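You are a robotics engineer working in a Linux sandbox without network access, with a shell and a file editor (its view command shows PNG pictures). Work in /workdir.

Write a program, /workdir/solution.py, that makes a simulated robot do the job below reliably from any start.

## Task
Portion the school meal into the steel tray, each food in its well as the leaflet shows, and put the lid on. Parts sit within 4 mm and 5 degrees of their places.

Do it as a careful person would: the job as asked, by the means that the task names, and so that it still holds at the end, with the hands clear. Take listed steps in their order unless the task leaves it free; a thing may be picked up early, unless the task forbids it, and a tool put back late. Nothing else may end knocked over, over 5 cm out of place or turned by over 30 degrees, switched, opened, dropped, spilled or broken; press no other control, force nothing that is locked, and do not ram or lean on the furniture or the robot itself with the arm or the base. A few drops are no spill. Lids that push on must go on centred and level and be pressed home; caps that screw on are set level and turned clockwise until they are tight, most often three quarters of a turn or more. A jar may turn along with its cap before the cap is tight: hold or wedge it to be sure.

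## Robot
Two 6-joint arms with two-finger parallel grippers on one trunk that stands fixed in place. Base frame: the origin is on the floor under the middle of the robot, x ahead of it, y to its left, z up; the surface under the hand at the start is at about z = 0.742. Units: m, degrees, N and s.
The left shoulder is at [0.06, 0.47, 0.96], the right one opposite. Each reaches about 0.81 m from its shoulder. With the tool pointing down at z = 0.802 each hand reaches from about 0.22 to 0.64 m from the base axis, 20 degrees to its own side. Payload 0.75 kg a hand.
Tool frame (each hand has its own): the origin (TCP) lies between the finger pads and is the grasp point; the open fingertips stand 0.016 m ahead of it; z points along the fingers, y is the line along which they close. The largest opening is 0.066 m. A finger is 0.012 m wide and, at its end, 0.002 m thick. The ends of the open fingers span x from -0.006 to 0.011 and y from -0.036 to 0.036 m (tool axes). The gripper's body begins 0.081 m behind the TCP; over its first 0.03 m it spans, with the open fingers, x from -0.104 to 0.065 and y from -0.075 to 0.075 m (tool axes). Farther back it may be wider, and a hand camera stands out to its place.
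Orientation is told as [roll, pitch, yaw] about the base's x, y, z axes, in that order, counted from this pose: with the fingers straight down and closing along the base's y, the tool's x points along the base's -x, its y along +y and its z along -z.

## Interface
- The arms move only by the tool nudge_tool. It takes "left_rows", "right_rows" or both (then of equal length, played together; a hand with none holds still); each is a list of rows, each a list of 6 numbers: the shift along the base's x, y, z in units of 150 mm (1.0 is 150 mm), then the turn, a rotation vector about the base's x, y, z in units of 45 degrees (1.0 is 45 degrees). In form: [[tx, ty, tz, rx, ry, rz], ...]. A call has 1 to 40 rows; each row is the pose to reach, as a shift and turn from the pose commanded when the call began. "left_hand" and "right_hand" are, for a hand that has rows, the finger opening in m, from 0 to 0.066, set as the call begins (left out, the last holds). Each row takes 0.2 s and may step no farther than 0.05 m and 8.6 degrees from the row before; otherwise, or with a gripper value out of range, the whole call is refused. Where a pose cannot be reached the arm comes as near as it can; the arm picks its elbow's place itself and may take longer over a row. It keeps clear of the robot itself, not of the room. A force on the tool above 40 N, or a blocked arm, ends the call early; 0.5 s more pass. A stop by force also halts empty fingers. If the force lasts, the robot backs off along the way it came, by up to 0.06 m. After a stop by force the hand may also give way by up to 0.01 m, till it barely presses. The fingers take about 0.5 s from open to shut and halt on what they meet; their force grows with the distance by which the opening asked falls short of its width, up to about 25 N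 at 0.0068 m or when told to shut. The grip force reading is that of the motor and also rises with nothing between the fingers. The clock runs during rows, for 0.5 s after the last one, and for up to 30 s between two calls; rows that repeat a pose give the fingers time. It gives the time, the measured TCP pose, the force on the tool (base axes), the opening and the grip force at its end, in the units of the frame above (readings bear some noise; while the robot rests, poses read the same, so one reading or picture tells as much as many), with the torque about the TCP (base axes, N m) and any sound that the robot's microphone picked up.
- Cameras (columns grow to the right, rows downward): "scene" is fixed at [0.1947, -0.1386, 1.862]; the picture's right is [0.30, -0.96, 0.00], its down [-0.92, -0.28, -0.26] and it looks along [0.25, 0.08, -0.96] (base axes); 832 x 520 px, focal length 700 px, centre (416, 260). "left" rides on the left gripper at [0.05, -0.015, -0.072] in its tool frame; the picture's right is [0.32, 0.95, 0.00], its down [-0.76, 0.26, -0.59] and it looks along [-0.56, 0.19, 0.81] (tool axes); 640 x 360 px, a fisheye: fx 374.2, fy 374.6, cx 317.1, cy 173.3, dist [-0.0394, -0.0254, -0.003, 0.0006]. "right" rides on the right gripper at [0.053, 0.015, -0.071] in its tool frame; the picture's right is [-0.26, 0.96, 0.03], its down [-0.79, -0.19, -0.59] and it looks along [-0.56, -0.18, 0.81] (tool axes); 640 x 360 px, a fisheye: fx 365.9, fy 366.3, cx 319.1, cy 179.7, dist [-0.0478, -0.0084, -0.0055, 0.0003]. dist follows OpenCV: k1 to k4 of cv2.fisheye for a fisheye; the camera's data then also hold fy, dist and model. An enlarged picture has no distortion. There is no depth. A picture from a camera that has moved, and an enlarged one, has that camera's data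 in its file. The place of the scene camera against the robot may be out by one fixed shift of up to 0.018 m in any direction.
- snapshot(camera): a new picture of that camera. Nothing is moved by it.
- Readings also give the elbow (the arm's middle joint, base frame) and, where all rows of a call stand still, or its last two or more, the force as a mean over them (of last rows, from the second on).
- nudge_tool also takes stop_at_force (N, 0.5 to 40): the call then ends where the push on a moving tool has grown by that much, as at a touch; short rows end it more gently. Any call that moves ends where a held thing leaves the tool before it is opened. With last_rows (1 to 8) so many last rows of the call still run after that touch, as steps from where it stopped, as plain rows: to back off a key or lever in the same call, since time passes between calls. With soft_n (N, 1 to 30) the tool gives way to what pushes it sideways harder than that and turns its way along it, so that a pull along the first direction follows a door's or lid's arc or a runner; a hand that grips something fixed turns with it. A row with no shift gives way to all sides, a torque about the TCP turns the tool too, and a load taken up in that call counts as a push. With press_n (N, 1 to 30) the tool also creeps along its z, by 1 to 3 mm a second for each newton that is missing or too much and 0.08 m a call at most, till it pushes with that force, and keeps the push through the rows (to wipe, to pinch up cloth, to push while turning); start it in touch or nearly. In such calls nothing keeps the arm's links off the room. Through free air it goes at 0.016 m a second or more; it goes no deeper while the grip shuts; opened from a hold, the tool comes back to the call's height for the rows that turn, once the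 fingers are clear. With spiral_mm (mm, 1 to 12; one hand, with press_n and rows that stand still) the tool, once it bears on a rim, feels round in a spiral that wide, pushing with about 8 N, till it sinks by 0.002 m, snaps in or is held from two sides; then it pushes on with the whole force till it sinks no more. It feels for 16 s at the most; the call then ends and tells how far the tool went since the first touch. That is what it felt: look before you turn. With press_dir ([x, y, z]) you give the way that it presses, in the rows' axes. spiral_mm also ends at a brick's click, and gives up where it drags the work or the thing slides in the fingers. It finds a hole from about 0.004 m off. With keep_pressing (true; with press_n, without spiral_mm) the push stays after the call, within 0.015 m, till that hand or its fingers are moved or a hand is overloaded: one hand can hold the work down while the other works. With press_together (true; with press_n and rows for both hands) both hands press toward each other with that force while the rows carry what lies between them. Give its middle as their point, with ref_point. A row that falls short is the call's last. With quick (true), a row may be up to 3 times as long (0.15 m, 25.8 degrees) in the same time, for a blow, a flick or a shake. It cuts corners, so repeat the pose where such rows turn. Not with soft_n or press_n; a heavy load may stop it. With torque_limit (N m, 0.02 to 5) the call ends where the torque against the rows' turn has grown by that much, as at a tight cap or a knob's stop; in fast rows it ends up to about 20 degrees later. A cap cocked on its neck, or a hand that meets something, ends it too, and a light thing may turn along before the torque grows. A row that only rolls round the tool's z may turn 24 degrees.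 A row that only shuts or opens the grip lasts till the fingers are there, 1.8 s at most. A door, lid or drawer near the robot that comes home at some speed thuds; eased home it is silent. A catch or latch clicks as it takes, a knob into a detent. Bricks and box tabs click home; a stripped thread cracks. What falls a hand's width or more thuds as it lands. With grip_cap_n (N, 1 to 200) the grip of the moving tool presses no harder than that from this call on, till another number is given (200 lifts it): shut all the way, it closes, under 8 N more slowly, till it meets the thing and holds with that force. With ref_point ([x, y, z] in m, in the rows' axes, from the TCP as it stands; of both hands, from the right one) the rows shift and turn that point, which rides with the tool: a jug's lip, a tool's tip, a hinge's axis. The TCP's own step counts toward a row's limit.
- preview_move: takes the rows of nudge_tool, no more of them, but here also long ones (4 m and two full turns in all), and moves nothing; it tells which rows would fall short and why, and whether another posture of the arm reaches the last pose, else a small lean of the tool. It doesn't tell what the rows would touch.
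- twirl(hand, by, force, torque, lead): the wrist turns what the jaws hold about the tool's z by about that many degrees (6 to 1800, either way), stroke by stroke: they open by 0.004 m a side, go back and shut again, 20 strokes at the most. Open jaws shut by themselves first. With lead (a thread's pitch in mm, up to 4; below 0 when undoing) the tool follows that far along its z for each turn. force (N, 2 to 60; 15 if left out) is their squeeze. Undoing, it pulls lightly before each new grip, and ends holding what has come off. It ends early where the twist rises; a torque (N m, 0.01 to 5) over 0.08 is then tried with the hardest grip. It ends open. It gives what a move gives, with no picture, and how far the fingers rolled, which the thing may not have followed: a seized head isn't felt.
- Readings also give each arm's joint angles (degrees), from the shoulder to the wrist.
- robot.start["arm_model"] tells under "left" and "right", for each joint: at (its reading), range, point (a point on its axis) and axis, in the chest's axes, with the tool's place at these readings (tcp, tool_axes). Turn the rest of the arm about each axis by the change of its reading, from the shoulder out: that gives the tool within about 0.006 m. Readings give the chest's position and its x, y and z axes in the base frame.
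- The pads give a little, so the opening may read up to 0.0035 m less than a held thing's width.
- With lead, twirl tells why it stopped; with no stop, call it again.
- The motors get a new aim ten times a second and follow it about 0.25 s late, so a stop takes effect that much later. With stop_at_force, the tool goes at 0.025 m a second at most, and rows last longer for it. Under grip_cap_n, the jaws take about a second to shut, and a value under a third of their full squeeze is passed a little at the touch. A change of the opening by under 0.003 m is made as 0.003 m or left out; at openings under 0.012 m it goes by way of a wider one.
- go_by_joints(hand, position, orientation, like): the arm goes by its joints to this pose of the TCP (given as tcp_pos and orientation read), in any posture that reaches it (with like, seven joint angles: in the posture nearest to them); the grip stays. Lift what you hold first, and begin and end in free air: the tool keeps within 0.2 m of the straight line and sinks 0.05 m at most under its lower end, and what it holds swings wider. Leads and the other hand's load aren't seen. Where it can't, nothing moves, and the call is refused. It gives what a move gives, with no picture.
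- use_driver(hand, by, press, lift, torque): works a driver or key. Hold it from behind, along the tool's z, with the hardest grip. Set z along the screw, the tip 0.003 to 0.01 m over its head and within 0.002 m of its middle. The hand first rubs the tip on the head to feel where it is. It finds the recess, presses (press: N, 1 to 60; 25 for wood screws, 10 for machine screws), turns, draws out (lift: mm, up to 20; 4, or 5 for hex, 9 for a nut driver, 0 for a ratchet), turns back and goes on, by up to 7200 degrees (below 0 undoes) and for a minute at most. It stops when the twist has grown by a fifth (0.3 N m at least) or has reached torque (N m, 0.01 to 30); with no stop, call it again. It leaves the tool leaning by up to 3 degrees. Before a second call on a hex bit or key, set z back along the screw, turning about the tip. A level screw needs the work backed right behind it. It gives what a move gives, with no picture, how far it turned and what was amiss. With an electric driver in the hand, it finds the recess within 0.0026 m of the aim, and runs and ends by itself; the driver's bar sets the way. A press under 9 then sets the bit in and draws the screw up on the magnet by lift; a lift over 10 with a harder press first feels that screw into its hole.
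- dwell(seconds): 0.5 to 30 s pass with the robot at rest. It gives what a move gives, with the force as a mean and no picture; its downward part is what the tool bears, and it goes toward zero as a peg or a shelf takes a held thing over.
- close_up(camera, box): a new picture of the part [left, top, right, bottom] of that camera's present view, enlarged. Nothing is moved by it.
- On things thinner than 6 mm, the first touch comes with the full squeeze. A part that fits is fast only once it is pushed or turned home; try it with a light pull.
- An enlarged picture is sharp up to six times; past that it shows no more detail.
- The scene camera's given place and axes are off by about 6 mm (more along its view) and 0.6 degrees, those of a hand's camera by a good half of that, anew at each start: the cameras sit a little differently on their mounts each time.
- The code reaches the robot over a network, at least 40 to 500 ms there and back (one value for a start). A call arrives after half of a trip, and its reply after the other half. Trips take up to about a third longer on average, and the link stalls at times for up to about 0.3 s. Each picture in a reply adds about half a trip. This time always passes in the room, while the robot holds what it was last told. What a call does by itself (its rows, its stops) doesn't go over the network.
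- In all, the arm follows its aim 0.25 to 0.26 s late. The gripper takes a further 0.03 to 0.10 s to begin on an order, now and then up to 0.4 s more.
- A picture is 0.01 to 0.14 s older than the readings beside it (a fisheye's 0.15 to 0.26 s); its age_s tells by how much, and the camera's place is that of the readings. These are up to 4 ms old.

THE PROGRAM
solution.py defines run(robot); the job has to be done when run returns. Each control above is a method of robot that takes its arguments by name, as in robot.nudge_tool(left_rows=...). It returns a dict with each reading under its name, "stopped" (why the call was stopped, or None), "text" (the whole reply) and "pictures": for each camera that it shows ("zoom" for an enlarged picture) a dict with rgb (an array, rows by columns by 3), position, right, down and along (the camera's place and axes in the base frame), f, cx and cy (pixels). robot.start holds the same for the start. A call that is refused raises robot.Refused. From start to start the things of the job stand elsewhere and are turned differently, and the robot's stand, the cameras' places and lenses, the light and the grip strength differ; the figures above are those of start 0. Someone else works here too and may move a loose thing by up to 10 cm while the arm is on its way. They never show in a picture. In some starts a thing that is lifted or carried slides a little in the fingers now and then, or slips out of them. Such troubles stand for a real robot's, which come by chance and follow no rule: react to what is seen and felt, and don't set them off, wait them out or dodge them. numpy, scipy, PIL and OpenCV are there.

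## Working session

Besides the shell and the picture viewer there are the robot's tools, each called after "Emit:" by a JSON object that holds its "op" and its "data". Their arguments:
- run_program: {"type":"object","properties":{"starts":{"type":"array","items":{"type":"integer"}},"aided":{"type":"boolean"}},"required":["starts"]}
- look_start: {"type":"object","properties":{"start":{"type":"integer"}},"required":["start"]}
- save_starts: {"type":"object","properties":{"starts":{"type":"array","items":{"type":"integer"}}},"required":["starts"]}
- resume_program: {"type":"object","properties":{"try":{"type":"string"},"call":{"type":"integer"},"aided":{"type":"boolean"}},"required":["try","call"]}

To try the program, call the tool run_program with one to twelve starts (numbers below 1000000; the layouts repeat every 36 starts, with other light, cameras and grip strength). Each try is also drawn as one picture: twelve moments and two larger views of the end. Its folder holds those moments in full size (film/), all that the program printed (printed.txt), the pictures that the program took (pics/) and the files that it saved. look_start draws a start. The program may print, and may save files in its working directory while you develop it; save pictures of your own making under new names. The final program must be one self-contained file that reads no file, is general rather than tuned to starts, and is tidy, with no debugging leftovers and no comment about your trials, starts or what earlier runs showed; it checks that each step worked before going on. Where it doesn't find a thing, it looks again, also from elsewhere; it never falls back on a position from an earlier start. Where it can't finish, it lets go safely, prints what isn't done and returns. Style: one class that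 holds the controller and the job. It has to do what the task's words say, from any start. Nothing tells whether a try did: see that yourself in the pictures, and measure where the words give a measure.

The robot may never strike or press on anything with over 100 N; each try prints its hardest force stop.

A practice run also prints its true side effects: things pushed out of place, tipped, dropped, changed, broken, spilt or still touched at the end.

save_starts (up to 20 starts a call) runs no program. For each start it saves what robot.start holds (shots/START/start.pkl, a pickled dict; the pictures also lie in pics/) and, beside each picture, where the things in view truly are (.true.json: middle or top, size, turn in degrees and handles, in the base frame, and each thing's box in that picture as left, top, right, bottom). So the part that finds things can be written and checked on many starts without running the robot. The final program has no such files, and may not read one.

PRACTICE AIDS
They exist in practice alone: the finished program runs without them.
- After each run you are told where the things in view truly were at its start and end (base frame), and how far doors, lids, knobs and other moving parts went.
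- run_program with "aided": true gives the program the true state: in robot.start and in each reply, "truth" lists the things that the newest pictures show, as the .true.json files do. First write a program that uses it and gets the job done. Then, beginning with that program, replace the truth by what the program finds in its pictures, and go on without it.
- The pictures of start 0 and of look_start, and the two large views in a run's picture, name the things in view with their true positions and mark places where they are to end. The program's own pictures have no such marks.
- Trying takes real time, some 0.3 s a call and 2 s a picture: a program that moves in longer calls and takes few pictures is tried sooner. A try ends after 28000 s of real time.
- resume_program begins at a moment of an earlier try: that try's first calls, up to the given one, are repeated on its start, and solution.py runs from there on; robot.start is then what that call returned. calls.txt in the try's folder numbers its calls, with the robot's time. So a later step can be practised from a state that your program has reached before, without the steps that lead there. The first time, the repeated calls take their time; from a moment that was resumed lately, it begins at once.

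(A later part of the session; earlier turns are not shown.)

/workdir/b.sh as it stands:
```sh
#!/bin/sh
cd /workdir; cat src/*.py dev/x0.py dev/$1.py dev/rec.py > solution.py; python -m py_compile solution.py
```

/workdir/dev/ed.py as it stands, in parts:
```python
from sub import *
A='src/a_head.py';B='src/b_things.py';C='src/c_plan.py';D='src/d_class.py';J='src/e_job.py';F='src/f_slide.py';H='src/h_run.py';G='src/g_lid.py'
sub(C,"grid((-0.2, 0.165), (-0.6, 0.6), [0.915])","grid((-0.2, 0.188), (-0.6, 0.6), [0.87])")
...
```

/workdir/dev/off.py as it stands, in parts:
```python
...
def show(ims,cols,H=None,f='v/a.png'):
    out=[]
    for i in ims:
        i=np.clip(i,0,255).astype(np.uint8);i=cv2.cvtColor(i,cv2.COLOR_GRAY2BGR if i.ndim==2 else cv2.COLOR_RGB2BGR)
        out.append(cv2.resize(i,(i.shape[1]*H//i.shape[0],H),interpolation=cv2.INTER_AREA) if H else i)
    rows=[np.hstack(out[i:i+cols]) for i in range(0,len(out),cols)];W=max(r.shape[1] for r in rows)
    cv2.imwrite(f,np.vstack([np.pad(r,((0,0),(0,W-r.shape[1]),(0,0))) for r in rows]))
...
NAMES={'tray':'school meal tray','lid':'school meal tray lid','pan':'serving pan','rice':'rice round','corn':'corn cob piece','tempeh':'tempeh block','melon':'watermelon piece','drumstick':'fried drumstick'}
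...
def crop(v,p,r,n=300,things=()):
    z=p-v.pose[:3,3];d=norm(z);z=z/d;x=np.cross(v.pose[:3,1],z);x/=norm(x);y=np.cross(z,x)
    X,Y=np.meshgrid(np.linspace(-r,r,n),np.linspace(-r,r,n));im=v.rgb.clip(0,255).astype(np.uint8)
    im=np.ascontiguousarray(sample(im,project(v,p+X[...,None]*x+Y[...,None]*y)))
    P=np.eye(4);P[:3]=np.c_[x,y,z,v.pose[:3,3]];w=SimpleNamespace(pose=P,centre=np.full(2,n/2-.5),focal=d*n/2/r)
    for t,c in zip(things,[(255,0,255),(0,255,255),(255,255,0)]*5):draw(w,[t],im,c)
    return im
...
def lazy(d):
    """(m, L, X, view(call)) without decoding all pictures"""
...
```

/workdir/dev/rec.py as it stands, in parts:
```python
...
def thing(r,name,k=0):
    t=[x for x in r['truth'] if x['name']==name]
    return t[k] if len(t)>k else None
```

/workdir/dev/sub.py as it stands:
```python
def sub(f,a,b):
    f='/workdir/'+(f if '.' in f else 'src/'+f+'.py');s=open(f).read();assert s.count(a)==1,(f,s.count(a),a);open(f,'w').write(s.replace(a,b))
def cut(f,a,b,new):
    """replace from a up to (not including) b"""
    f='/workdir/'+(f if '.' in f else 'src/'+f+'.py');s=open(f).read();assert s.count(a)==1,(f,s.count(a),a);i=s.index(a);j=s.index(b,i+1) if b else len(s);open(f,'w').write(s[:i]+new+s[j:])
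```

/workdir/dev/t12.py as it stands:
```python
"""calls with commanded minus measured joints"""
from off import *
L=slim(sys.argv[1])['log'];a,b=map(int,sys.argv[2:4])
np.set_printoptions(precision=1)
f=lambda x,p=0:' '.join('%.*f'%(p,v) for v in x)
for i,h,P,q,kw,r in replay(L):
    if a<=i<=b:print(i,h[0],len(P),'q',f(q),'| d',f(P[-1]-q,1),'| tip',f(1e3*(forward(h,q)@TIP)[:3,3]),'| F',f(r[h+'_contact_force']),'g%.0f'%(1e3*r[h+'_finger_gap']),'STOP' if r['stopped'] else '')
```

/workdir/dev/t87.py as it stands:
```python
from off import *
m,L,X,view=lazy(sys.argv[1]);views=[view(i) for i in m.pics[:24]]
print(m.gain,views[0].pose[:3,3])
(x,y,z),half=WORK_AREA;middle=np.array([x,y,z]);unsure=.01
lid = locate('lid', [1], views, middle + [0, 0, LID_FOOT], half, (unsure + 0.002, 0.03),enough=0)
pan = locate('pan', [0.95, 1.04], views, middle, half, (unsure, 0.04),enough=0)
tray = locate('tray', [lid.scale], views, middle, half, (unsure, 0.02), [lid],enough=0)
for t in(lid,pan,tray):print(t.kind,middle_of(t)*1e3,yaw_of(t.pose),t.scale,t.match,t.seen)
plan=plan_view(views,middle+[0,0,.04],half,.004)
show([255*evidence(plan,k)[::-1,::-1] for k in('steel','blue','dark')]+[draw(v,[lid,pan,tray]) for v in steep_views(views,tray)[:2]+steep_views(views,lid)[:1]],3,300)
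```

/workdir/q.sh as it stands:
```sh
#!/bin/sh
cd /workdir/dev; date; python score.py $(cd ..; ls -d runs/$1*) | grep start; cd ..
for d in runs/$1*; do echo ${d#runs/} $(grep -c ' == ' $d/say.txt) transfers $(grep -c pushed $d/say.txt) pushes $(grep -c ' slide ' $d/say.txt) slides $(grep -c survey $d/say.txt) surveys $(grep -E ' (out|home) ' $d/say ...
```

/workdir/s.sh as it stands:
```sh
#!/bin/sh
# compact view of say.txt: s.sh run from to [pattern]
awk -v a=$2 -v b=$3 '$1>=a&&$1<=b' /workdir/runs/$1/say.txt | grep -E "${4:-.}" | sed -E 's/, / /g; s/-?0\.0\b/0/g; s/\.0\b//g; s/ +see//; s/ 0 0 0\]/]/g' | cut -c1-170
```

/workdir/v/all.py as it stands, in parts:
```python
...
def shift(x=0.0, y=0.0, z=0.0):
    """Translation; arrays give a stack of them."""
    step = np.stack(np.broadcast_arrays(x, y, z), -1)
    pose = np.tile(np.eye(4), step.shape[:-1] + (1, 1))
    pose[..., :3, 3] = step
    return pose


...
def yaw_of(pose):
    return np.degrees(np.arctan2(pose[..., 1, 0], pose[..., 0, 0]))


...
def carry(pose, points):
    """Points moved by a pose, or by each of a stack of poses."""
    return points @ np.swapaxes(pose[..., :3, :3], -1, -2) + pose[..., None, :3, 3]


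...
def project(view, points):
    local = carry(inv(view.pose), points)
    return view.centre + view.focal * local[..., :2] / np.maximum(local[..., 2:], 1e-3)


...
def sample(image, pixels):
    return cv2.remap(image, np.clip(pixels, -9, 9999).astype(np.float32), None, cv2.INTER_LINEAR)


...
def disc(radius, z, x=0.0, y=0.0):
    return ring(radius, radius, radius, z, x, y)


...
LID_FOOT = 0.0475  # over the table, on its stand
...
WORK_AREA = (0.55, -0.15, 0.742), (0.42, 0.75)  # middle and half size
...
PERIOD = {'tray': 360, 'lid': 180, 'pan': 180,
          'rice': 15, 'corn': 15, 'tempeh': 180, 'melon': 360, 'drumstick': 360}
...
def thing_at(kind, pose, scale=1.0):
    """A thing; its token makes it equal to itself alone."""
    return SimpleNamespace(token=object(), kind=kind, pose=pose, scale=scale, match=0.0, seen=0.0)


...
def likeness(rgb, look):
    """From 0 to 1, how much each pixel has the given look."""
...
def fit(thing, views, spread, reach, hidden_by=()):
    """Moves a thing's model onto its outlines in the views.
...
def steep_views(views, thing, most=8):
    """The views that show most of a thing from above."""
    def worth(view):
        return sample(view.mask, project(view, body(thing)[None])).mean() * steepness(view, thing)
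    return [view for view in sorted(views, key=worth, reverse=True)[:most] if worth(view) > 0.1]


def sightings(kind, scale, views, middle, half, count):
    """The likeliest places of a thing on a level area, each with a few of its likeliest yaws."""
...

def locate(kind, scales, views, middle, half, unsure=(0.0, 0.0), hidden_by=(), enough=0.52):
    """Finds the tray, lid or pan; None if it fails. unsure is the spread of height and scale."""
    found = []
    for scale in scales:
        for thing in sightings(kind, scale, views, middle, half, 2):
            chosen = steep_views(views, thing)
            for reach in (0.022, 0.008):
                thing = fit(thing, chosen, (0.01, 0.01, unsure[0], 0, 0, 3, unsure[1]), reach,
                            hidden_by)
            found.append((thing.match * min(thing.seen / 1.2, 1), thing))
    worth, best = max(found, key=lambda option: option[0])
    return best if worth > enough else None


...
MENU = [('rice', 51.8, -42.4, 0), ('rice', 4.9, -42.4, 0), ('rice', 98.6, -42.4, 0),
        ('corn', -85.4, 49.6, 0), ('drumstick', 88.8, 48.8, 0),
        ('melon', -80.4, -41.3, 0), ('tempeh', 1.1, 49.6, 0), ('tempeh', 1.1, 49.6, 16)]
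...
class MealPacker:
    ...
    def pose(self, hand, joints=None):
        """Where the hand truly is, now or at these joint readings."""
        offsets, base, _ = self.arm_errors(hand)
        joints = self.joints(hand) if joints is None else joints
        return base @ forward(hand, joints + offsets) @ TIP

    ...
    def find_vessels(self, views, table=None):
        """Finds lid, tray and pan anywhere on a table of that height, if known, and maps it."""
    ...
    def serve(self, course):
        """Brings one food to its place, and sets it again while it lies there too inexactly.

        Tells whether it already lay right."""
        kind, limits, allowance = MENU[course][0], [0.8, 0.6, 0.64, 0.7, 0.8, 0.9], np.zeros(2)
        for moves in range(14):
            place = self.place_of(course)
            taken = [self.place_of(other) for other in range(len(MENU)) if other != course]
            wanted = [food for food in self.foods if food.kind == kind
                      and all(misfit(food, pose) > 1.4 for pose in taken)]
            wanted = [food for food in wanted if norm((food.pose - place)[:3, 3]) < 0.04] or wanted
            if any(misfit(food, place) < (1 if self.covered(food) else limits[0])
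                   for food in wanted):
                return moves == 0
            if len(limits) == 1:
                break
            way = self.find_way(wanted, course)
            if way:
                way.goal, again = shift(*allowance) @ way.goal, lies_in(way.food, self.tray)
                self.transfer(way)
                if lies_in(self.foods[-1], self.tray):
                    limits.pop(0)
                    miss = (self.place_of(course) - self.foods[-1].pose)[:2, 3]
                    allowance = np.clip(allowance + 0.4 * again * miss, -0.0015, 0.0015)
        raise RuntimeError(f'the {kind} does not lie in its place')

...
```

View /workdir/v/a.png

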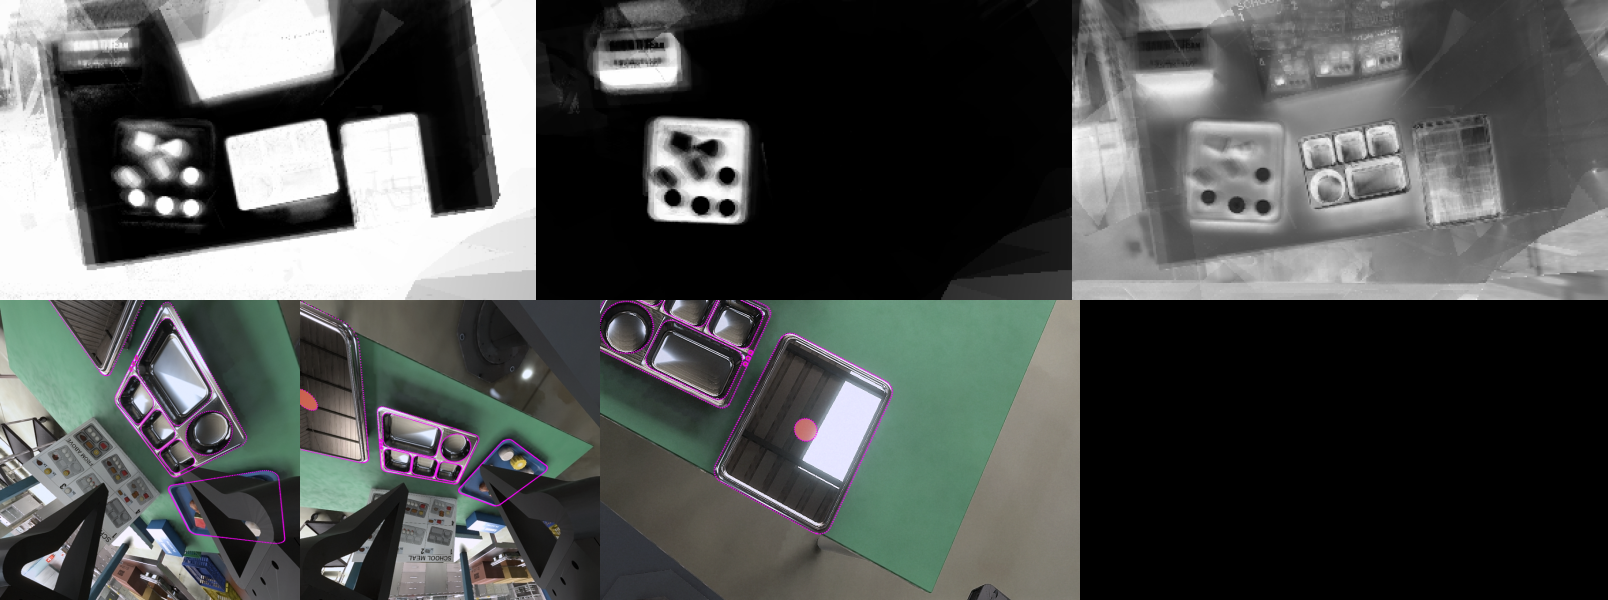

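```bash
cd /workdir; head -3 runs/044_start535/say.txt | cut -c1-150; cat > dev/t88.py <<'E'
from off import *
m,L,X,view=lazy(sys.argv[1]);views=[view(i) for i in m.pics[:24]]
m.find_vessels(views);near=[v for v in views+[view(i) for i in m.pics[24:27]] if v.camera!='scene']
tray = fit(m.tray, steep_views(near, m.tray), (0.004, 0.004, 0.006, 0, 0, 1, 0.02), 0.006, [m.lid]);print(tray.pose[2,3],tray.scale)
(x,y,z),half=WORK_AREA
for z in(z,tray.pose[2,3]):
  for kind,up in(('lid',LID_FOOT),('tray',0)):
    print(kind,[(*(t.pose[:2,3]*1e3).round().tolist(),round(float(yaw_of(t.pose)))) for t in sightings(kind,1,views,np.array([x,y,z+up]),half,5)][::PERIOD[kind]//90])
E
cd dev; python t88.py runs/044_start535
```

```text
50 TROUBLE RuntimeError('tray, lid and pan were not all found') [('set_up', 1870), ('find_vessels', 1172)]
100 TROUBLE RuntimeError('tray, lid and pan were not all found') [('set_up', 1870), ('find_vessels', 1172)]
150 TROUBLE RuntimeError('tray, lid and pan were not all found') [('set_up', 1870), ('find_vessels', 1172)]
0.7403750599341473 1.0139277798200304
lid [(482.0, -478.0, 8), (494.0, -186.0, 100), (514.0, -434.0, 100), (430.0, -486.0, 8), (486.0, -478.0, 124)]
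tray [(506.0, -190.0, -80), (478.0, -234.0, -168), (494.0, -482.0, -172), (462.0, -162.0, 12), (522.0, -278.0, -80)]
lid [(482.0, -478.0, 8), (494.0, -186.0, 100), (514.0, -434.0, 100), (434.0, -486.0, 8), (526.0, -514.0, 100)]
tray [(506.0, -190.0, -80), (478.0, -234.0, -168), (462.0, -162.0, 12), (494.0, -482.0, -172), (526.0, -278.0, -80)]
```

```bash
cd /workdir; sed -n 1870p solution.py; cat >> dev/t88.py <<'E'
for kind,up,un,sc in(('lid',LID_FOOT,(.002,.03),1),('pan',0,(0,.04),.95),('tray',0,(0,.02),1.01)):
  for t in sightings(kind,sc,views,np.array([x,y,z+up]),half,2):
    ch=steep_views(views,t);o=[]
    for r in(.022,.008):t=fit(t,ch,(.01,.01,un[0],0,0,3,un[1]),r);o.append('%s %.0f sc%.3f m%.2f'%((t.pose[:3,3]*1e3).round(),yaw_of(t.pose),t.scale,t.match))
    print(kind,*o)
E
cd dev; python t88.py runs/044_start535 | tail -16
```

```text
        self.find_vessels(views)
lid [ 485. -480.  790.] 9 sc1.012 m0.76 [ 485. -480.  790.] 9 sc1.011 m0.76
lid [ 485. -480.  790.] -171 sc1.012 m0.76 [ 485. -480.  790.] -171 sc1.011 m0.76
lid [ 506. -187.  784.] 101 sc0.955 m0.76 [ 506. -187.  784.] 101 sc0.956 m0.76
lid [ 470. -231.  783.] 11 sc1.006 m0.32 [ 471. -231.  780.] 11 sc1.007 m0.32
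pan [499. 151. 740.] 177 sc0.945 m1.00 [499. 151. 740.] 177 sc0.945 m1.00
pan [499. 151. 740.] -3 sc0.945 m1.00 [499. 151. 740.] -3 sc0.945 m1.00
pan [568. 148. 740.] 177 sc0.945 m0.41 [568. 148. 740.] 177 sc0.945 m0.42
pan [568. 148. 740.] -3 sc0.945 m0.45 [568. 148. 740.] -3 sc0.945 m0.45
tray [ 507. -190.  740.] -79 sc1.013 m0.83 [ 507. -190.  740.] -79 sc1.013 m0.83
tray [ 507. -190.  740.] 101 sc1.016 m0.53 [ 507. -190.  740.] 101 sc1.016 m0.53
tray [ 476. -235.  740.] -169 sc1.016 m0.29 [ 475. -234.  740.] -169 sc1.021 m0.30
tray [ 461. -159.  740.] 11 sc1.021 m0.32 [ 462. -159.  740.] 10 sc1.019 m0.32
tray [ 492. -486.  740.] -171 sc1.037 m0.21 [ 492. -486.  740.] -171 sc1.036 m0.21
tray [ 491. -485.  740.] 8 sc1.042 m0.23 [ 489. -484.  740.] 8 sc1.049 m0.25
tray [ 451. -522.  740.] 98 sc1.024 m0.14 [ 451. -522.  740.] 98 sc1.028 m0.14
tray [ 452. -522.  740.] -82 sc1.030 m0.11 [ 452. -523.  740.] -82 sc1.040 m0.11
```

```bash
cd /workdir; cat > dev/t89.py <<'E'
from off import *
def sticker(lid,views):
    points=carry(lid.pose,np.r_[disc(6,15.5),disc(13,15.5)])[None]
    return [float(np.median(likeness(sample(v.rgb,project(v,points)),'orange')*sample(v.mask,project(v,points)))) for v in views]
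for d in sys.argv[1:]:
    m,L,X,view=lazy(d);o={'lid':[],'tray':[]}
    for c,a,b in X:
        if b.kind in o and b.seen>1.6 and [L[i][1]['camera'] for i in m.pics if i<=c][-3:]==['right','right','scene']:
            vs=[view(i) for i in [i for i in m.pics if i<=c][-3:]]
            t=b if b.kind=='lid' else thing_at('lid',b.pose@shift(z=.04),b.scale);o[b.kind].append(sticker(t,vs))
    if o['lid']:print(d[5:],'lid min of max %.2f, of mean %.2f'%(np.max(o['lid'],1).min(),np.mean(o['lid'],1).min()),'tray max %.2f mean %.2f'%(np.max(o['tray']),np.mean(o['tray'],1).max()),flush=True)
E
cd dev; python t89.py $(cd ..; ls -d runs/042* runs/043* runs/044*)
```

```text
042_start12 lid min of max 1.00, of mean 1.00 tray max 0.00 mean 0.00
042_start2 lid min of max 1.00, of mean 1.00 tray max 0.00 mean 0.00
042_start27 lid min of max 1.00, of mean 1.00 tray max 0.00 mean 0.00
042_start299 lid min of max 1.00, of mean 1.00 tray max 0.00 mean 0.00
042_start35 lid min of max 1.00, of mean 1.00 tray max 0.06 mean 0.02
042_start400 lid min of max 1.00, of mean 1.00 tray max 0.02 mean 0.01
043_start2 lid min of max 1.00, of mean 1.00 tray max 0.00 mean 0.00
043_start507 lid min of max 1.00, of mean 1.00 tray max 0.07 mean 0.02
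043_start510 lid min of max 1.00, of mean 1.00 tray max 0.00 mean 0.00
043_start512 lid min of max 1.00, of mean 1.00 tray max 0.07 mean 0.03
043_start514 lid min of max 1.00, of mean 1.00 tray max 0.00 mean 0.00
043_start522 lid min of max 1.00, of mean 1.00 tray max 0.12 mean 0.04
044_start523 lid min of max 1.00, of mean 1.00 tray max 0.01 mean 0.00
044_start524 lid min of max 1.00, of mean 1.00 tray max 0.00 mean 0.00
044_start526 lid min of max 1.00, of mean 1.00 tray max 0.08 mean 0.04
044_start527 lid min of max 1.00, of mean 1.00 tray max 0.28 mean 0.21
044_start528 lid min of max 1.00, of mean 1.00 tray max 0.00 mean 0.00
```

```bash
cd /workdir/dev && cat > e_.py <<'E'
from sub import *
sub('b_things','def locate(kind','''def has_sticker(lid, views):
    """Whether any view shows the orange sticker, which tells the lid from the tray."""
    points = carry(lid.pose, np.r_[disc(6, 15.5), disc(13, 15.5)])[None]
    return any(np.median(likeness(sample(view.rgb, project(view, points)), 'orange')) > 0.7
               for view in views)


def locate(kind''')
sub('b_things','''            found.append((thing.match * min(thing.seen / 1.2, 1), thing))
''','''            genuine = kind != 'lid' or has_sticker(thing, chosen)
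            found.append((genuine * thing.match * min(thing.seen / 1.2, 1), thing))
''')
sub('b_things','middle, half, 2):','middle, half, 3):')
sub('h_run','[0.8, 0.6, 0.64, 0.7, 0.8, 0.9]','[0.75, 0.52, 0.56, 0.64, 0.74, 0.9]')
sub('h_run','''        kind, limits, allowance = MENU[course][0], [0.75, 0.52, 0.56, 0.64, 0.74, 0.9], np.zeros(2)
''','''        kind, allowance = MENU[course][0], np.zeros(2)
        limits = [0.75, 0.52, 0.56, 0.64, 0.74, 0.9]  # of the misfit: as found, after each setting
''')
E
python e_.py; python t87.py runs/044_start535; cd ..; cat src/*.py | grep -v '#DEV' | awk 'length>100'; ./b.sh x5
```

```text
{'left': array([0.98, 0.94, 1.1 ]), 'right': array([0.96, 0.95, 1.1 ]), 'scene': array([0.98, 0.95, 1.1 ], dtype=float32)} [ 0.2  -0.33  2.12]
lid [ 485.41 -480.45  797.98] 8.568900104941857 1.0113410125390423 0.7610186092066601 6.38125
pan [498.26 150.79 752.71] 177.22117193354865 0.9414054696400619 1.0 7.233532934131737
tray [ 506.55 -189.58  764.03] -78.99653528232658 1.013212977921506 0.8254793630159246 7.468446601941747
```

Emit:
{"op": "run_program", "data": {"starts": [535,536,537,538,540,545], "aided": true}}

```text
start 535: the program ran to its end; ended at 2494 s after 875 calls; force stops 0; side effects: none; picture: runs/045_start535/film.png
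truly, at the start (base frame, m): school meal tray middle [0.509, -0.186, 0.766], turned -169.0 degrees; rice round middle [0.415, 0.223, 0.766], turned -152.0 degrees; rice round middle [0.48, 0.07, 0.766], turned -82.0 degrees; rice round middle [0.389, 0.069, 0.766], turned -71.0 degrees; tempeh block middle [0.478, 0.244, 0.755], turned -134.0 degrees; tempeh block middle [0.506, 0.156, 0.755], turned 33.0 degrees; fried drumstick middle [0.564, 0.126, 0.762], turned 87.0 degrees; corn cob piece middle [0.395, 0.143, 0.765], turned 56.0 degrees; watermelon piece middle [0.579, 0.202, 0.759], turned -20.0 degrees; school meal tray lid middle [0.491, -0.477, 0.799], turned 99.0 degrees; serving pan middle [0.498, 0.154, 0.754], turned -92.0 degrees
truly, at the end (base frame, m): school meal tray middle [0.508, -0.203, 0.766], turned -173.0 degrees; rice round middle [0.48, -0.308, 0.765], turned 68.0 degrees; rice round middle [0.473, -0.259, 0.765], turned 94.0 degrees; tempeh block middle [0.558, -0.199, 0.755], turned 96.0 degrees; tempeh block middle [0.558, -0.199, 0.771], turned -84.0 degrees; fried drumstick middle [0.57, -0.284, 0.761], turned -81.0 degrees; corn cob piece middle [0.547, -0.11, 0.764], turned -13.0 degrees; watermelon piece middle [0.457, -0.127, 0.758], turned -173.0 degrees; school meal tray lid middle [0.508, -0.204, 0.79], turned -172.0 degrees
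Trouble: the tray is no longer where it was
The meal is packed.

start 536: the program ran to its end; ended at 1820 s after 692 calls; force stops 0; side effects: none; picture: runs/045_start536/film.png
truly, at the start (base frame, m): school meal tray middle [0.426, -0.216, 0.767], turned 105.0 degrees; rice round middle [0.377, 0.285, 0.767], turned 47.0 degrees; rice round middle [0.371, 0.187, 0.767], turned -53.0 degrees; rice round middle [0.364, 0.089, 0.767], turned -44.0 degrees; tempeh block middle [0.48, 0.264, 0.757], turned 20.0 degrees; tempeh block middle [0.465, 0.148, 0.757], turned 180.0 degrees; fried drumstick middle [0.559, 0.195, 0.764], turned 0.0 degrees; corn cob piece middle [0.43, 0.09, 0.766], turned 144.0 degrees; watermelon piece middle [0.565, 0.077, 0.761], turned -151.0 degrees; school meal tray lid middle [0.386, -0.426, 0.8], turned -102.0 degrees; serving pan middle [0.473, 0.167, 0.756], turned -103.0 degrees
truly, at the end (base frame, m): school meal tray middle [0.427, -0.162, 0.767], turned 105.0 degrees; rice round middle [0.41, -0.122, 0.767], turned -25.0 degrees; rice round middle [0.319, -0.146, 0.767], turned -109.0 degrees; rice round middle [0.364, -0.136, 0.767], turned -48.0 degrees; tempeh block middle [0.439, -0.21, 0.773], turned 14.0 degrees; tempeh block middle [0.44, -0.212, 0.756], turned 14.0 degrees; fried drumstick middle [0.354, -0.233, 0.763], turned -163.0 degrees; corn cob piece middle [0.522, -0.188, 0.766], turned -150.0 degrees; school meal tray lid middle [0.425, -0.164, 0.792], turned -75.0 degrees
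The meal is packed.

start 537: the program ran to its end; ended at 2332 s after 799 calls; force stops 0; side effects: none; picture: runs/045_start537/film.png
truly, at the start (base frame, m): school meal tray middle [0.441, -0.159, 0.767], turned 176.0 degrees; rice round middle [0.288, 0.304, 0.768], turned 92.0 degrees; rice round middle [0.307, 0.232, 0.768], turned -32.0 degrees; rice round middle [0.326, 0.158, 0.768], turned -87.0 degrees; tempeh block middle [0.399, 0.337, 0.758], turned -62.0 degrees; tempeh block middle [0.372, 0.263, 0.758], turned -138.0 degrees; fried drumstick middle [0.467, 0.345, 0.764], turned -72.0 degrees; corn cob piece middle [0.419, 0.168, 0.767], turned -36.0 degrees; watermelon piece middle [0.503, 0.246, 0.761], turned -37.0 degrees; school meal tray lid middle [0.542, -0.377, 0.799], turned -99.0 degrees; serving pan middle [0.4, 0.266, 0.757], turned -78.0 degrees; serving glove box middle [0.699, 0.409, 0.773], turned -70.0 degrees; leaflet middle [0.729, 0.038, 0.868], turned -79.0 degrees
truly, at the end (base frame, m): school meal tray middle [0.422, -0.134, 0.767], turned 89.0 degrees; rice round middle [0.325, -0.091, 0.767], turned 153.0 degrees; rice round middle [0.418, -0.093, 0.767], turned 45.0 degrees; rice round middle [0.369, -0.091, 0.767], turned -97.0 degrees; tempeh block middle [0.42, -0.184, 0.757], turned -3.0 degrees; tempeh block middle [0.419, -0.182, 0.773], turned 178.0 degrees; fried drumstick middle [0.334, -0.182, 0.763], turned 179.0 degrees; corn cob piece middle [0.507, -0.185, 0.766], turned 3.0 degrees; watermelon piece middle [0.502, -0.095, 0.76], turned 89.0 degrees; school meal tray lid middle [0.422, -0.133, 0.791], turned -91.0 degrees
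The meal is packed.

start 538: the program ran to its end; ended at 1835 s after 687 calls; force stops 0; side effects: none; picture: runs/045_start538/film.png
truly, at the start (base frame, m): school meal tray middle [0.574, -0.133, 0.762], turned 97.0 degrees; rice round middle [0.457, 0.106, 0.762], turned 35.0 degrees; rice round middle [0.35, 0.15, 0.762], turned 19.0 degrees; rice round middle [0.367, 0.052, 0.762], turned 140.0 degrees; tempeh block middle [0.427, 0.232, 0.752], turned -50.0 degrees; tempeh block middle [0.429, 0.161, 0.752], turned 151.0 degrees; fried drumstick middle [0.5, 0.249, 0.759], turned 117.0 degrees; corn cob piece middle [0.338, 0.203, 0.761], turned -99.0 degrees; watermelon piece middle [0.523, 0.14, 0.756], turned 134.0 degrees; school meal tray lid middle [0.559, -0.491, 0.793], turned -64.0 degrees; serving pan middle [0.442, 0.175, 0.751], turned -75.0 degrees
truly, at the end (base frame, m): school meal tray middle [0.443, -0.133, 0.762], turned 96.0 degrees; rice round middle [0.345, -0.104, 0.761], turned -15.0 degrees; rice round middle [0.435, -0.094, 0.761], turned -29.0 degrees; rice round middle [0.39, -0.1, 0.761], turned -66.0 degrees; tempeh block middle [0.448, -0.182, 0.767], turned 4.0 degrees; tempeh block middle [0.448, -0.182, 0.752], turned -176.0 degrees; fried drumstick middle [0.365, -0.19, 0.758], turned -174.0 degrees; corn cob piece middle [0.531, -0.173, 0.76], turned -18.0 degrees; watermelon piece middle [0.517, -0.087, 0.755], turned 95.0 degrees; school meal tray lid middle [0.444, -0.134, 0.785], turned 96.0 degrees
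The meal is packed.

start 540: the program ran to its end; ended at 3198 s after 1129 calls; force stops 0; side effects: none; picture: runs/045_start540/film.png
truly, at the start (base frame, m): school meal tray middle [0.436, -0.109, 0.765], turned -79.0 degrees; rice round middle [0.406, 0.309, 0.765], turned -38.0 degrees; rice round middle [0.41, 0.203, 0.765], turned 122.0 degrees; rice round middle [0.399, 0.138, 0.765], turned -16.0 degrees; tempeh block middle [0.484, 0.287, 0.755], turned 138.0 degrees; tempeh block middle [0.478, 0.216, 0.755], turned -167.0 degrees; fried drumstick middle [0.582, 0.239, 0.762], turned -34.0 degrees; corn cob piece middle [0.483, 0.148, 0.764], turned 17.0 degrees; watermelon piece middle [0.571, 0.16, 0.758], turned -85.0 degrees; school meal tray lid middle [0.431, -0.378, 0.797], turned 15.0 degrees; serving pan middle [0.49, 0.214, 0.754], turned -95.0 degrees; lid stand middle [0.429, -0.365, 0.769], turned -100.0 degrees
truly, at the end (base frame, m): school meal tray middle [0.38, -0.103, 0.765], turned -87.0 degrees; rice round middle [0.38, -0.139, 0.764], turned 76.0 degrees; rice round middle [0.476, -0.139, 0.764], turned 39.0 degrees; rice round middle [0.43, -0.139, 0.764], turned -153.0 degrees; tempeh block middle [0.38, -0.042, 0.754], turned 178.0 degrees; tempeh block middle [0.381, -0.045, 0.77], turned -1.0 degrees; fried drumstick middle [0.466, -0.046, 0.761], turned 1.0 degrees; corn cob piece middle [0.293, -0.05, 0.763], turned 26.0 degrees; watermelon piece middle [0.298, -0.159, 0.757], turned -69.0 degrees; school meal tray lid middle [0.38, -0.101, 0.789], turned 93.0 degrees
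The meal is packed.

start 545: the program ran to its end; ended at 4808 s after 1400 calls; force stops 0; side effects: none; picture: runs/045_start545/film.png
truly, at the start (base frame, m): school meal tray middle [0.375, -0.369, 0.771], turned -145.0 degrees; rice round middle [0.406, 0.072, 0.771], turned -120.0 degrees; rice round middle [0.369, 0.021, 0.771], turned 148.0 degrees; rice round middle [0.333, -0.069, 0.771], turned 22.0 degrees; tempeh block middle [0.489, 0.043, 0.761], turned -53.0 degrees; tempeh block middle [0.463, -0.037, 0.761], turned -170.0 degrees; fried drumstick middle [0.604, -0.023, 0.767], turned 74.0 degrees; corn cob piece middle [0.427, -0.112, 0.77], turned 130.0 degrees; watermelon piece middle [0.545, -0.095, 0.764], turned 78.0 degrees; school meal tray lid middle [0.318, -0.631, 0.805], turned -2.0 degrees; serving pan middle [0.476, -0.028, 0.759], turned -107.0 degrees
truly, at the end (base frame, m): school meal tray middle [0.388, -0.329, 0.771], turned -105.0 degrees; rice round middle [0.474, -0.399, 0.771], turned -175.0 degrees; rice round middle [0.427, -0.386, 0.771], turned 104.0 degrees; rice round middle [0.381, -0.372, 0.771], turned -18.0 degrees; tempeh block middle [0.403, -0.28, 0.777], turned 164.0 degrees; tempeh block middle [0.404, -0.279, 0.76], turned 163.0 degrees; fried drumstick middle [0.491, -0.304, 0.767], turned -16.0 degrees; corn cob piece middle [0.315, -0.255, 0.77], turned -155.0 degrees; watermelon piece middle [0.296, -0.348, 0.764], turned -106.0 degrees; school meal tray lid middle [0.39, -0.33, 0.796], turned 75.0 degrees; lid stand middle [0.318, -0.649, 0.776], turned -116.0 degrees
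Trouble: the rice was not found
Trouble: the rice was not found
Trouble: the rice was not found
Trouble: the rice was not found
Trouble: the rice was not found
Trouble: the rice was not found
Trouble: the rice was not found
Trouble: the rice was not found
The meal is packed.
```

```bash
/workdir/q.sh 045
```

```text
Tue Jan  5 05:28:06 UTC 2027
045_start535 r2.7 r2.1 r2.0 c0.3 t1.6/1 t1.6/1 m1.2/0 d2.6/2 l1.0/1
045_start536 r1.5 r1.8 r2.6 c1.1 t0.4/1 t2.0/1 m0.6/2 d1.2/2 l2.8/0
045_start537 r1.0 r0.9 r2.9 c1.5 t1.4/2 t1.8/1 m0.8/0 d1.7/0 l1.0/0
045_start538 r1.7 r1.3 r2.4 c1.7 t1.7/2 t1.7/2 m2.2/1 d2.0/0 l1.4/0
045_start540 r9.3 r4.8 r5.5 c8.2 t11.6/5 t8.9/4 m10.5/18 d3.7/2 l2.0/0
045_start545 r1.5 r1.5 r0.7 c1.7 t1.3/1 t2.3/2 m1.0/1 d2.2/1 l2.2/0
045_start535 20 transfers 0 pushes 1 slides 3 surveys out [1.0 -0.1 39.8 1.0] home [1.0 -0.1 39.8 1.0]
116 TROUBLE RuntimeError('the tray is no longer where it was') [('portion', 1945), ('serve', 1908), 
045_start536 15 transfers 0 pushes 3 slides 2 surveys out [2.4 1.4 40.5] home [2.4 1.4 40.5]
045_start537 17 transfers 0 pushes 3 slides 2 surveys out [1.0 -1.0 39.3 -1.0] home [0.0 -1.0 39.3]
045_start538 16 transfers 0 pushes 1 slides 2 surveys out [-1.0 0.1 37.8] home [-0.9 1.1 37.8]
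045_start540 22 transfers 2 pushes 3 slides 3 surveys out [0.5 10.0 45.6 2.0 -3.0] home [0.1 2.0 39.6]
045_start545 12 transfers 0 pushes 3 slides 18 surveys out [1.2 -0.7 41.1] home [2.2 -0.4 41.1]
157 TROUBLE RuntimeError('the rice was not found') [('portion', 1940), ('survey', 2036), ('survey', 
233 TROUBLE RuntimeError('the rice was not found') [('portion', 1940), ('survey', 2036), ('survey', 
322 TROUBLE RuntimeError('the rice was not found') [('portion', 1940), ('survey', 2036), ('survey', 
398 TROUBLE RuntimeError('the rice was not found') [('portion', 1940), ('survey', 2036), ('survey', 
499 TROUBLE RuntimeError('the rice was not found') [('portion', 1940), ('survey', 2036), ('survey', 
588 TROUBLE RuntimeError('the rice was not found') [('portion', 1940), ('survey', 2036), ('survey', 
689 TROUBLE RuntimeError('the rice was not found') [('portion', 1940), ('survey', 2036), ('survey', 
778 TROUBLE RuntimeError('the rice was not found') [('portion', 1940), ('survey', 2036), ('survey', 
```

```bash
cd /workdir/dev; python t85.py runs/045_start540 | tail -22; cd ..; n=$(grep " under " runs/045_start540/say.txt | head -1 | cut -d' ' -f1); ./s.sh 045_start540 $n 1200 'under|shut|down|hooked|low|rim|out|press|proud|off|pushed|home' | cut -c1-120; echo; ./s.sh 045_start545 0 160 'found|stray|slide|rice' | cut -c1-150
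```

```text
   618 rice during tempeh [-1.8  0.2]>[-1.5 -1.5]
   618 corn during tempeh [ 0.3 -3.1]>[ 1.1 -1.6]
   618 drumstick during tempeh [0.  2.8]>[0.9 1.2]
   670 rice during tempeh [-1.5 -1.5]>[-0.8  1.2]
   670 drumstick during tempeh [0.9 1.2]>[1.  3.8]
   670 melon during tempeh [-0.2 -1.6]>[0.8 0.4]
   697 rice during tempeh [-0.8  1.2]>[-1.5 -0.5]
   697 drumstick during tempeh [1.  3.8]>[1.9 2.2]
   718 rice during tempeh [-1.5 -0.5]>[-1.8  1.2]
   718 drumstick during tempeh [1.9 2.2]>[0.  2.8]
   963 rice during under [0.2 1.3]>[-0.5 -0.5]
   963 drumstick during under [0.  2.8]>[1.9 2.2]
   963 tempeh during under [-0.4  3.3]>[1.5 3.3]
   963 tempeh during under [0.6 0.4]>[2.5 0.3]
   979 rice during under [2.  0.5]>[-3.7  5. ]
   979 rice during under [ 0.2 -1.4]>[-7.4  7.6]
   979 rice during under [-0.5 -0.5]>[-4.5  2.6]
   979 corn during under [ 1.1 -1.6]>[1. 8.]
   979 drumstick during under [1.9 2.2]>[0.8 4.6]
   979 melon during under [0.8 0.4]>[-3.7 -9.8]
   979 tempeh during under [2.5 0.3]>[2.6 9.2]
   1002 tempeh during press [1.5 3.3]>[ 1.7 11.3]
950 under 74.3373 41.8182 None [-0.04 0.1088] 45 0 False [18 8] [30 19 21]
953 under 126.2194 12.7273 156.9091 [-0.08 0.1088] 15 0 False [42 20] [30 19 21]
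956 under 126.2194 0 0 [-0.08 0.1088] 15 0 False [42 20] [30 19 21]
961 shut 0.0101 32.4 [1 1.1 1.6 0.6 -0.4 0.1]
973 down [2 15 73.6 21 0 -1] tray [0 1 0 0 0 0.5]
975 hooked [0 7 75.6 20 0 -1] tray [0 1 0 0 0 0.5]
979 low [0.5 10 57.6 9 0 -3] tray [2 -8 0 0 0 3.5]
981 rim [0.5 10 45.6 2 0 -3] tray [2 -8 0 0 0 3.5]
984 out [0.5 10 45.6 2 0 -3] tray [2 -8 0 0 0 3.5]
993 press [0.5 10 45.6 2 0 -3] tray [2 -8 0 0 0 3.5]
999 proud 0.0088 [0.7 3.6 8.8 0.8 -0.1 -0.2] [-0.3 -1.4 8.5]
1002 off [3.7 12.8 44.6 2 0 -3] tray [0.1 -8.8 0 0 0 3.5]
1006 proud 0.0089 [0.4 0.5 8.9 0.6 -0.4 -0.1] [-1.7 -2.1 8.3]
1009 off [4.8 14.8 44.6 2 0 -3] tray [0.1 -9.8 0 0 0 3.5]
1013 proud 0.0048 [-1 1.5 5.9 0.3 0.3 -0.2] [3.4 4.3 13]
1016 off [6.8 15.7 44.6 2 0 -3] tray [0.1 -8.8 0 0 0 3.5]
1021 proud 0.0088 [1.1 2.8 8.8 0.3 -0.1 -0.1] [-0.8 -3.2 9.5]
1024 off [7.9 16.6 44.6 2 0 -4] tray [0.1 -8.8 0 0 0 3.5]
1033 pushed [10.9 -1.6 42.6 1 0 0] tray [0.1 -9.8 0 0 0 3.5]
1042 press [10.9 -1.6 42.6 1 0 0] tray [0.1 -9.8 0 0 0 3.5]
1047 proud 0.0089 [-0.4 0.4 8.9 0.2 -0.2 0] [1.2 2.3 10]
1050 off [13 -0.7 42.6 1 0 0] tray [-10 1.9 0 0 0 3.5]
1054 proud 0.0041 [1.8 -0.3 4.1 0.1 -0.4 -0.1] [2 0.9 12]
1057 off [13 -0.7 42.6 1 0 0] tray [-10 1.9 0 0 0 3.5]
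1061 proud 0.0039 [-0.8 -0.1 4.9 -0.2 0 0] [-6.7 -7.8 11.7]
1064 off [16.1 1.2 42.6 1 0 0] tray [-10 2.9 0 0 0 3.5]
1069 proud 0.0082 [1.5 1.4 8.2 0.5 -0.5 0.1] [-1.7 -1.2 10.9]
1072 off [16.1 2.2 42.6 1 0 0] tray [-10 2.9 0 0 0 3.5]
1078 pushed [-3 0.2 39.6] tray [-11 1.9 0 0 0 3.5]
1087 press [-3 0.2 39.6] tray [-11 1.9 0 0 0 3.5]
1092 proud 0.0037 [0.1 -0.4 3.7 0 -0.3 0.2] [0.3 1.4 13.8]
1095 off [-1.9 1.1 39.6] tray [3.2 0.3 0 0 0 3.5]
1099 proud 0.0033 [0.7 0 3.3 0.2 -0.5 0] [0.6 -0.8 10.4]
1102 off [-0.9 1.1 39.6] tray [3.2 0.3 0 0 0 3.5]
1106 proud 0.0031 [2.5 1.2 4.3 0.6 -0.7 0] [-2.9 -3.2 11.3]
1109 off [0.2 3 39.6] tray [3.2 0.3 0 0 0 3.5]
1113 proud 0.0032 [0 0.4 3.3 0.2 -0.2 0] [1.2 -0.5 8.7]
1116 off [0.1 2 39.6] tray [3.2 1.3 0 0 0 3.5]
1121 proud 0.0034 [0.7 1.3 3.4 0.3 -0.3 0.1] [1 -0.2 24.1]
1124 off [0.1 2 39.6] tray [3.2 1.3 0 0 0 3.5]
1125 home [0.1 2 39.6] tray [3.2 1.3 0 0 0 3.5]

76 found temp 0.90 melo 0.90 temp 0.81 corn 0.79 rice 0.70 rice 0.68 drum 0.70 rice 0.65
88 rice m0.81 s3.00 [0 0 0] err [-2.5 -0.5 -0.3]
88 stray [0.337 -0.075 0.7798] tilt 0 2.7501
101 rice m0.68 s3.00 [0 0 0] err [-6.8 0.4 -5.4]
101 stray [0.412 0.066 0.7798] tilt 0 3.8691
114 rice m0.64 s3.00 [0 0 0] err [-6.4 1 -3.5]
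114 stray [0.373 0.015 0.7798] tilt 0 6.1215
121 rice m0.58 s3.00 [0 0 0] err [-133.6 355.4 -11.7]
121 stray [0.445 -0.414 0.7798] tilt 97.2924 6.0832
128 rice m0.62 s3.00 [0 0 0] err [74.6 237.2 -48]
128 stray [0.262 -0.321 0.7798] tilt 89.705 10.3501
135 rice m0.63 s3.00 [0 0 0] err [-76.6 261.8 -21]
135 stray [0.394 -0.336 0.7798] tilt 87.8877 7.4599
135 rice m0.59 s3.00 [0 0 0] err [-36.8 259.6 -38.5]
135 stray [0.394 -0.336 0.7798] tilt 88.4926 6.6777
141 rice m0.63 s3.00 [0 0 0] err [5.4 331 -55.5]
141 stray [0.316 -0.417 0.7798] tilt 90.1153 4.6537
141 rice m0.58 s3.00 [0 0 0] err [33 311.6 -26.3]
141 stray [0.316 -0.417 0.7798] tilt 90.0346 5.9316
149 rice m0.51 s2.66 [0 0 0] err [-475.7 799.1 -29.9]
149 stray [0.769 -0.9 0.7798] tilt 121.1493 3.9896
149 rice m0.28 s2.35 [0 0 0] err [-442.6 812.6 -4.6]
149 stray [0.769 -0.9 0.7798] tilt 58.1525 4.0376
157 rice m0.58 s3.00 [0 0 0] err [-50.2 181.2 -34]
157 stray [0.316 -0.255 0.7798] tilt 93.3795 6.5911
157 TROUBLE RuntimeError('the rice was not found') [('portion' 1940) ('survey' 2036) ('survey' 1318) ('find_in_pan' 1286) ('find_strays' 1291) ('find_
```

```bash
cd /workdir/dev; python t12.py runs/045_start540 972 980 | cut -c1-220; cat > t90.py <<'E'
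from off import *
m,L,X,view=lazy('runs/045_start540');ims=[]
for c in(973,975,979,981):
    v=view(c);ims.append(crop(v,np.array([.38,-.14,.79]),.22,400))
m,L,X,view=lazy('runs/045_start545')
for c in [i for i in m.pics if i<=76][-3:]:
    v=view(c);print(c,v.camera,v.pose[:3,3],[(x['centre'],x['tilt']) for x in v.truth if x['name']==NAMES['pan']]);ims.append(crop(v,np.array([.38,0,.77]),.11,400,[x[2] for x in X if x[0] in(88,101,114)]))
show(ims,4)
E
python t90.py
```

```text
972 r 9 q 17 47 88 74 78 -37 | d -0.0 -1.1 -0.4 0.0 0.2 0.2 | tip 439 -140 838 | F 3 0 -1 g9 
974 r 8 q 16 46 89 73 79 -38 | d -0.5 -1.3 -0.1 0.1 0.0 -0.1 | tip 438 -149 840 | F 3 2 -1 g9 
976 r 3 q 16 46 89 73 79 -38 | d -0.4 -1.2 -0.2 0.2 0.1 -0.1 | tip 438 -150 839 | F -1 -0 -1 g20 
977 r 3 q 16 46 89 73 79 -38 | d -0.4 -1.3 -0.1 0.3 -0.0 -0.1 | tip 438 -150 839 | F 2 1 -2 g66 
978 r 16 q 17 40 94 64 68 -38 | d 0.0 -1.0 -0.5 0.5 0.2 -0.0 | tip 435 -167 822 | F 5 0 -3 g66 
980 r 10 q 14 39 96 63 70 -40 | d -0.2 -0.8 -0.8 0.1 0.4 0.1 | tip 434 -189 823 | F -2 1 1 g66 
71 left [0.43 0.02 1.11] [([0.476, -0.028, 0.759], 0)]
73 left [0.43 0.02 1.1 ] [([0.476, -0.028, 0.759], 0)]
76 scene [ 0.18 -0.28  1.83] []
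```

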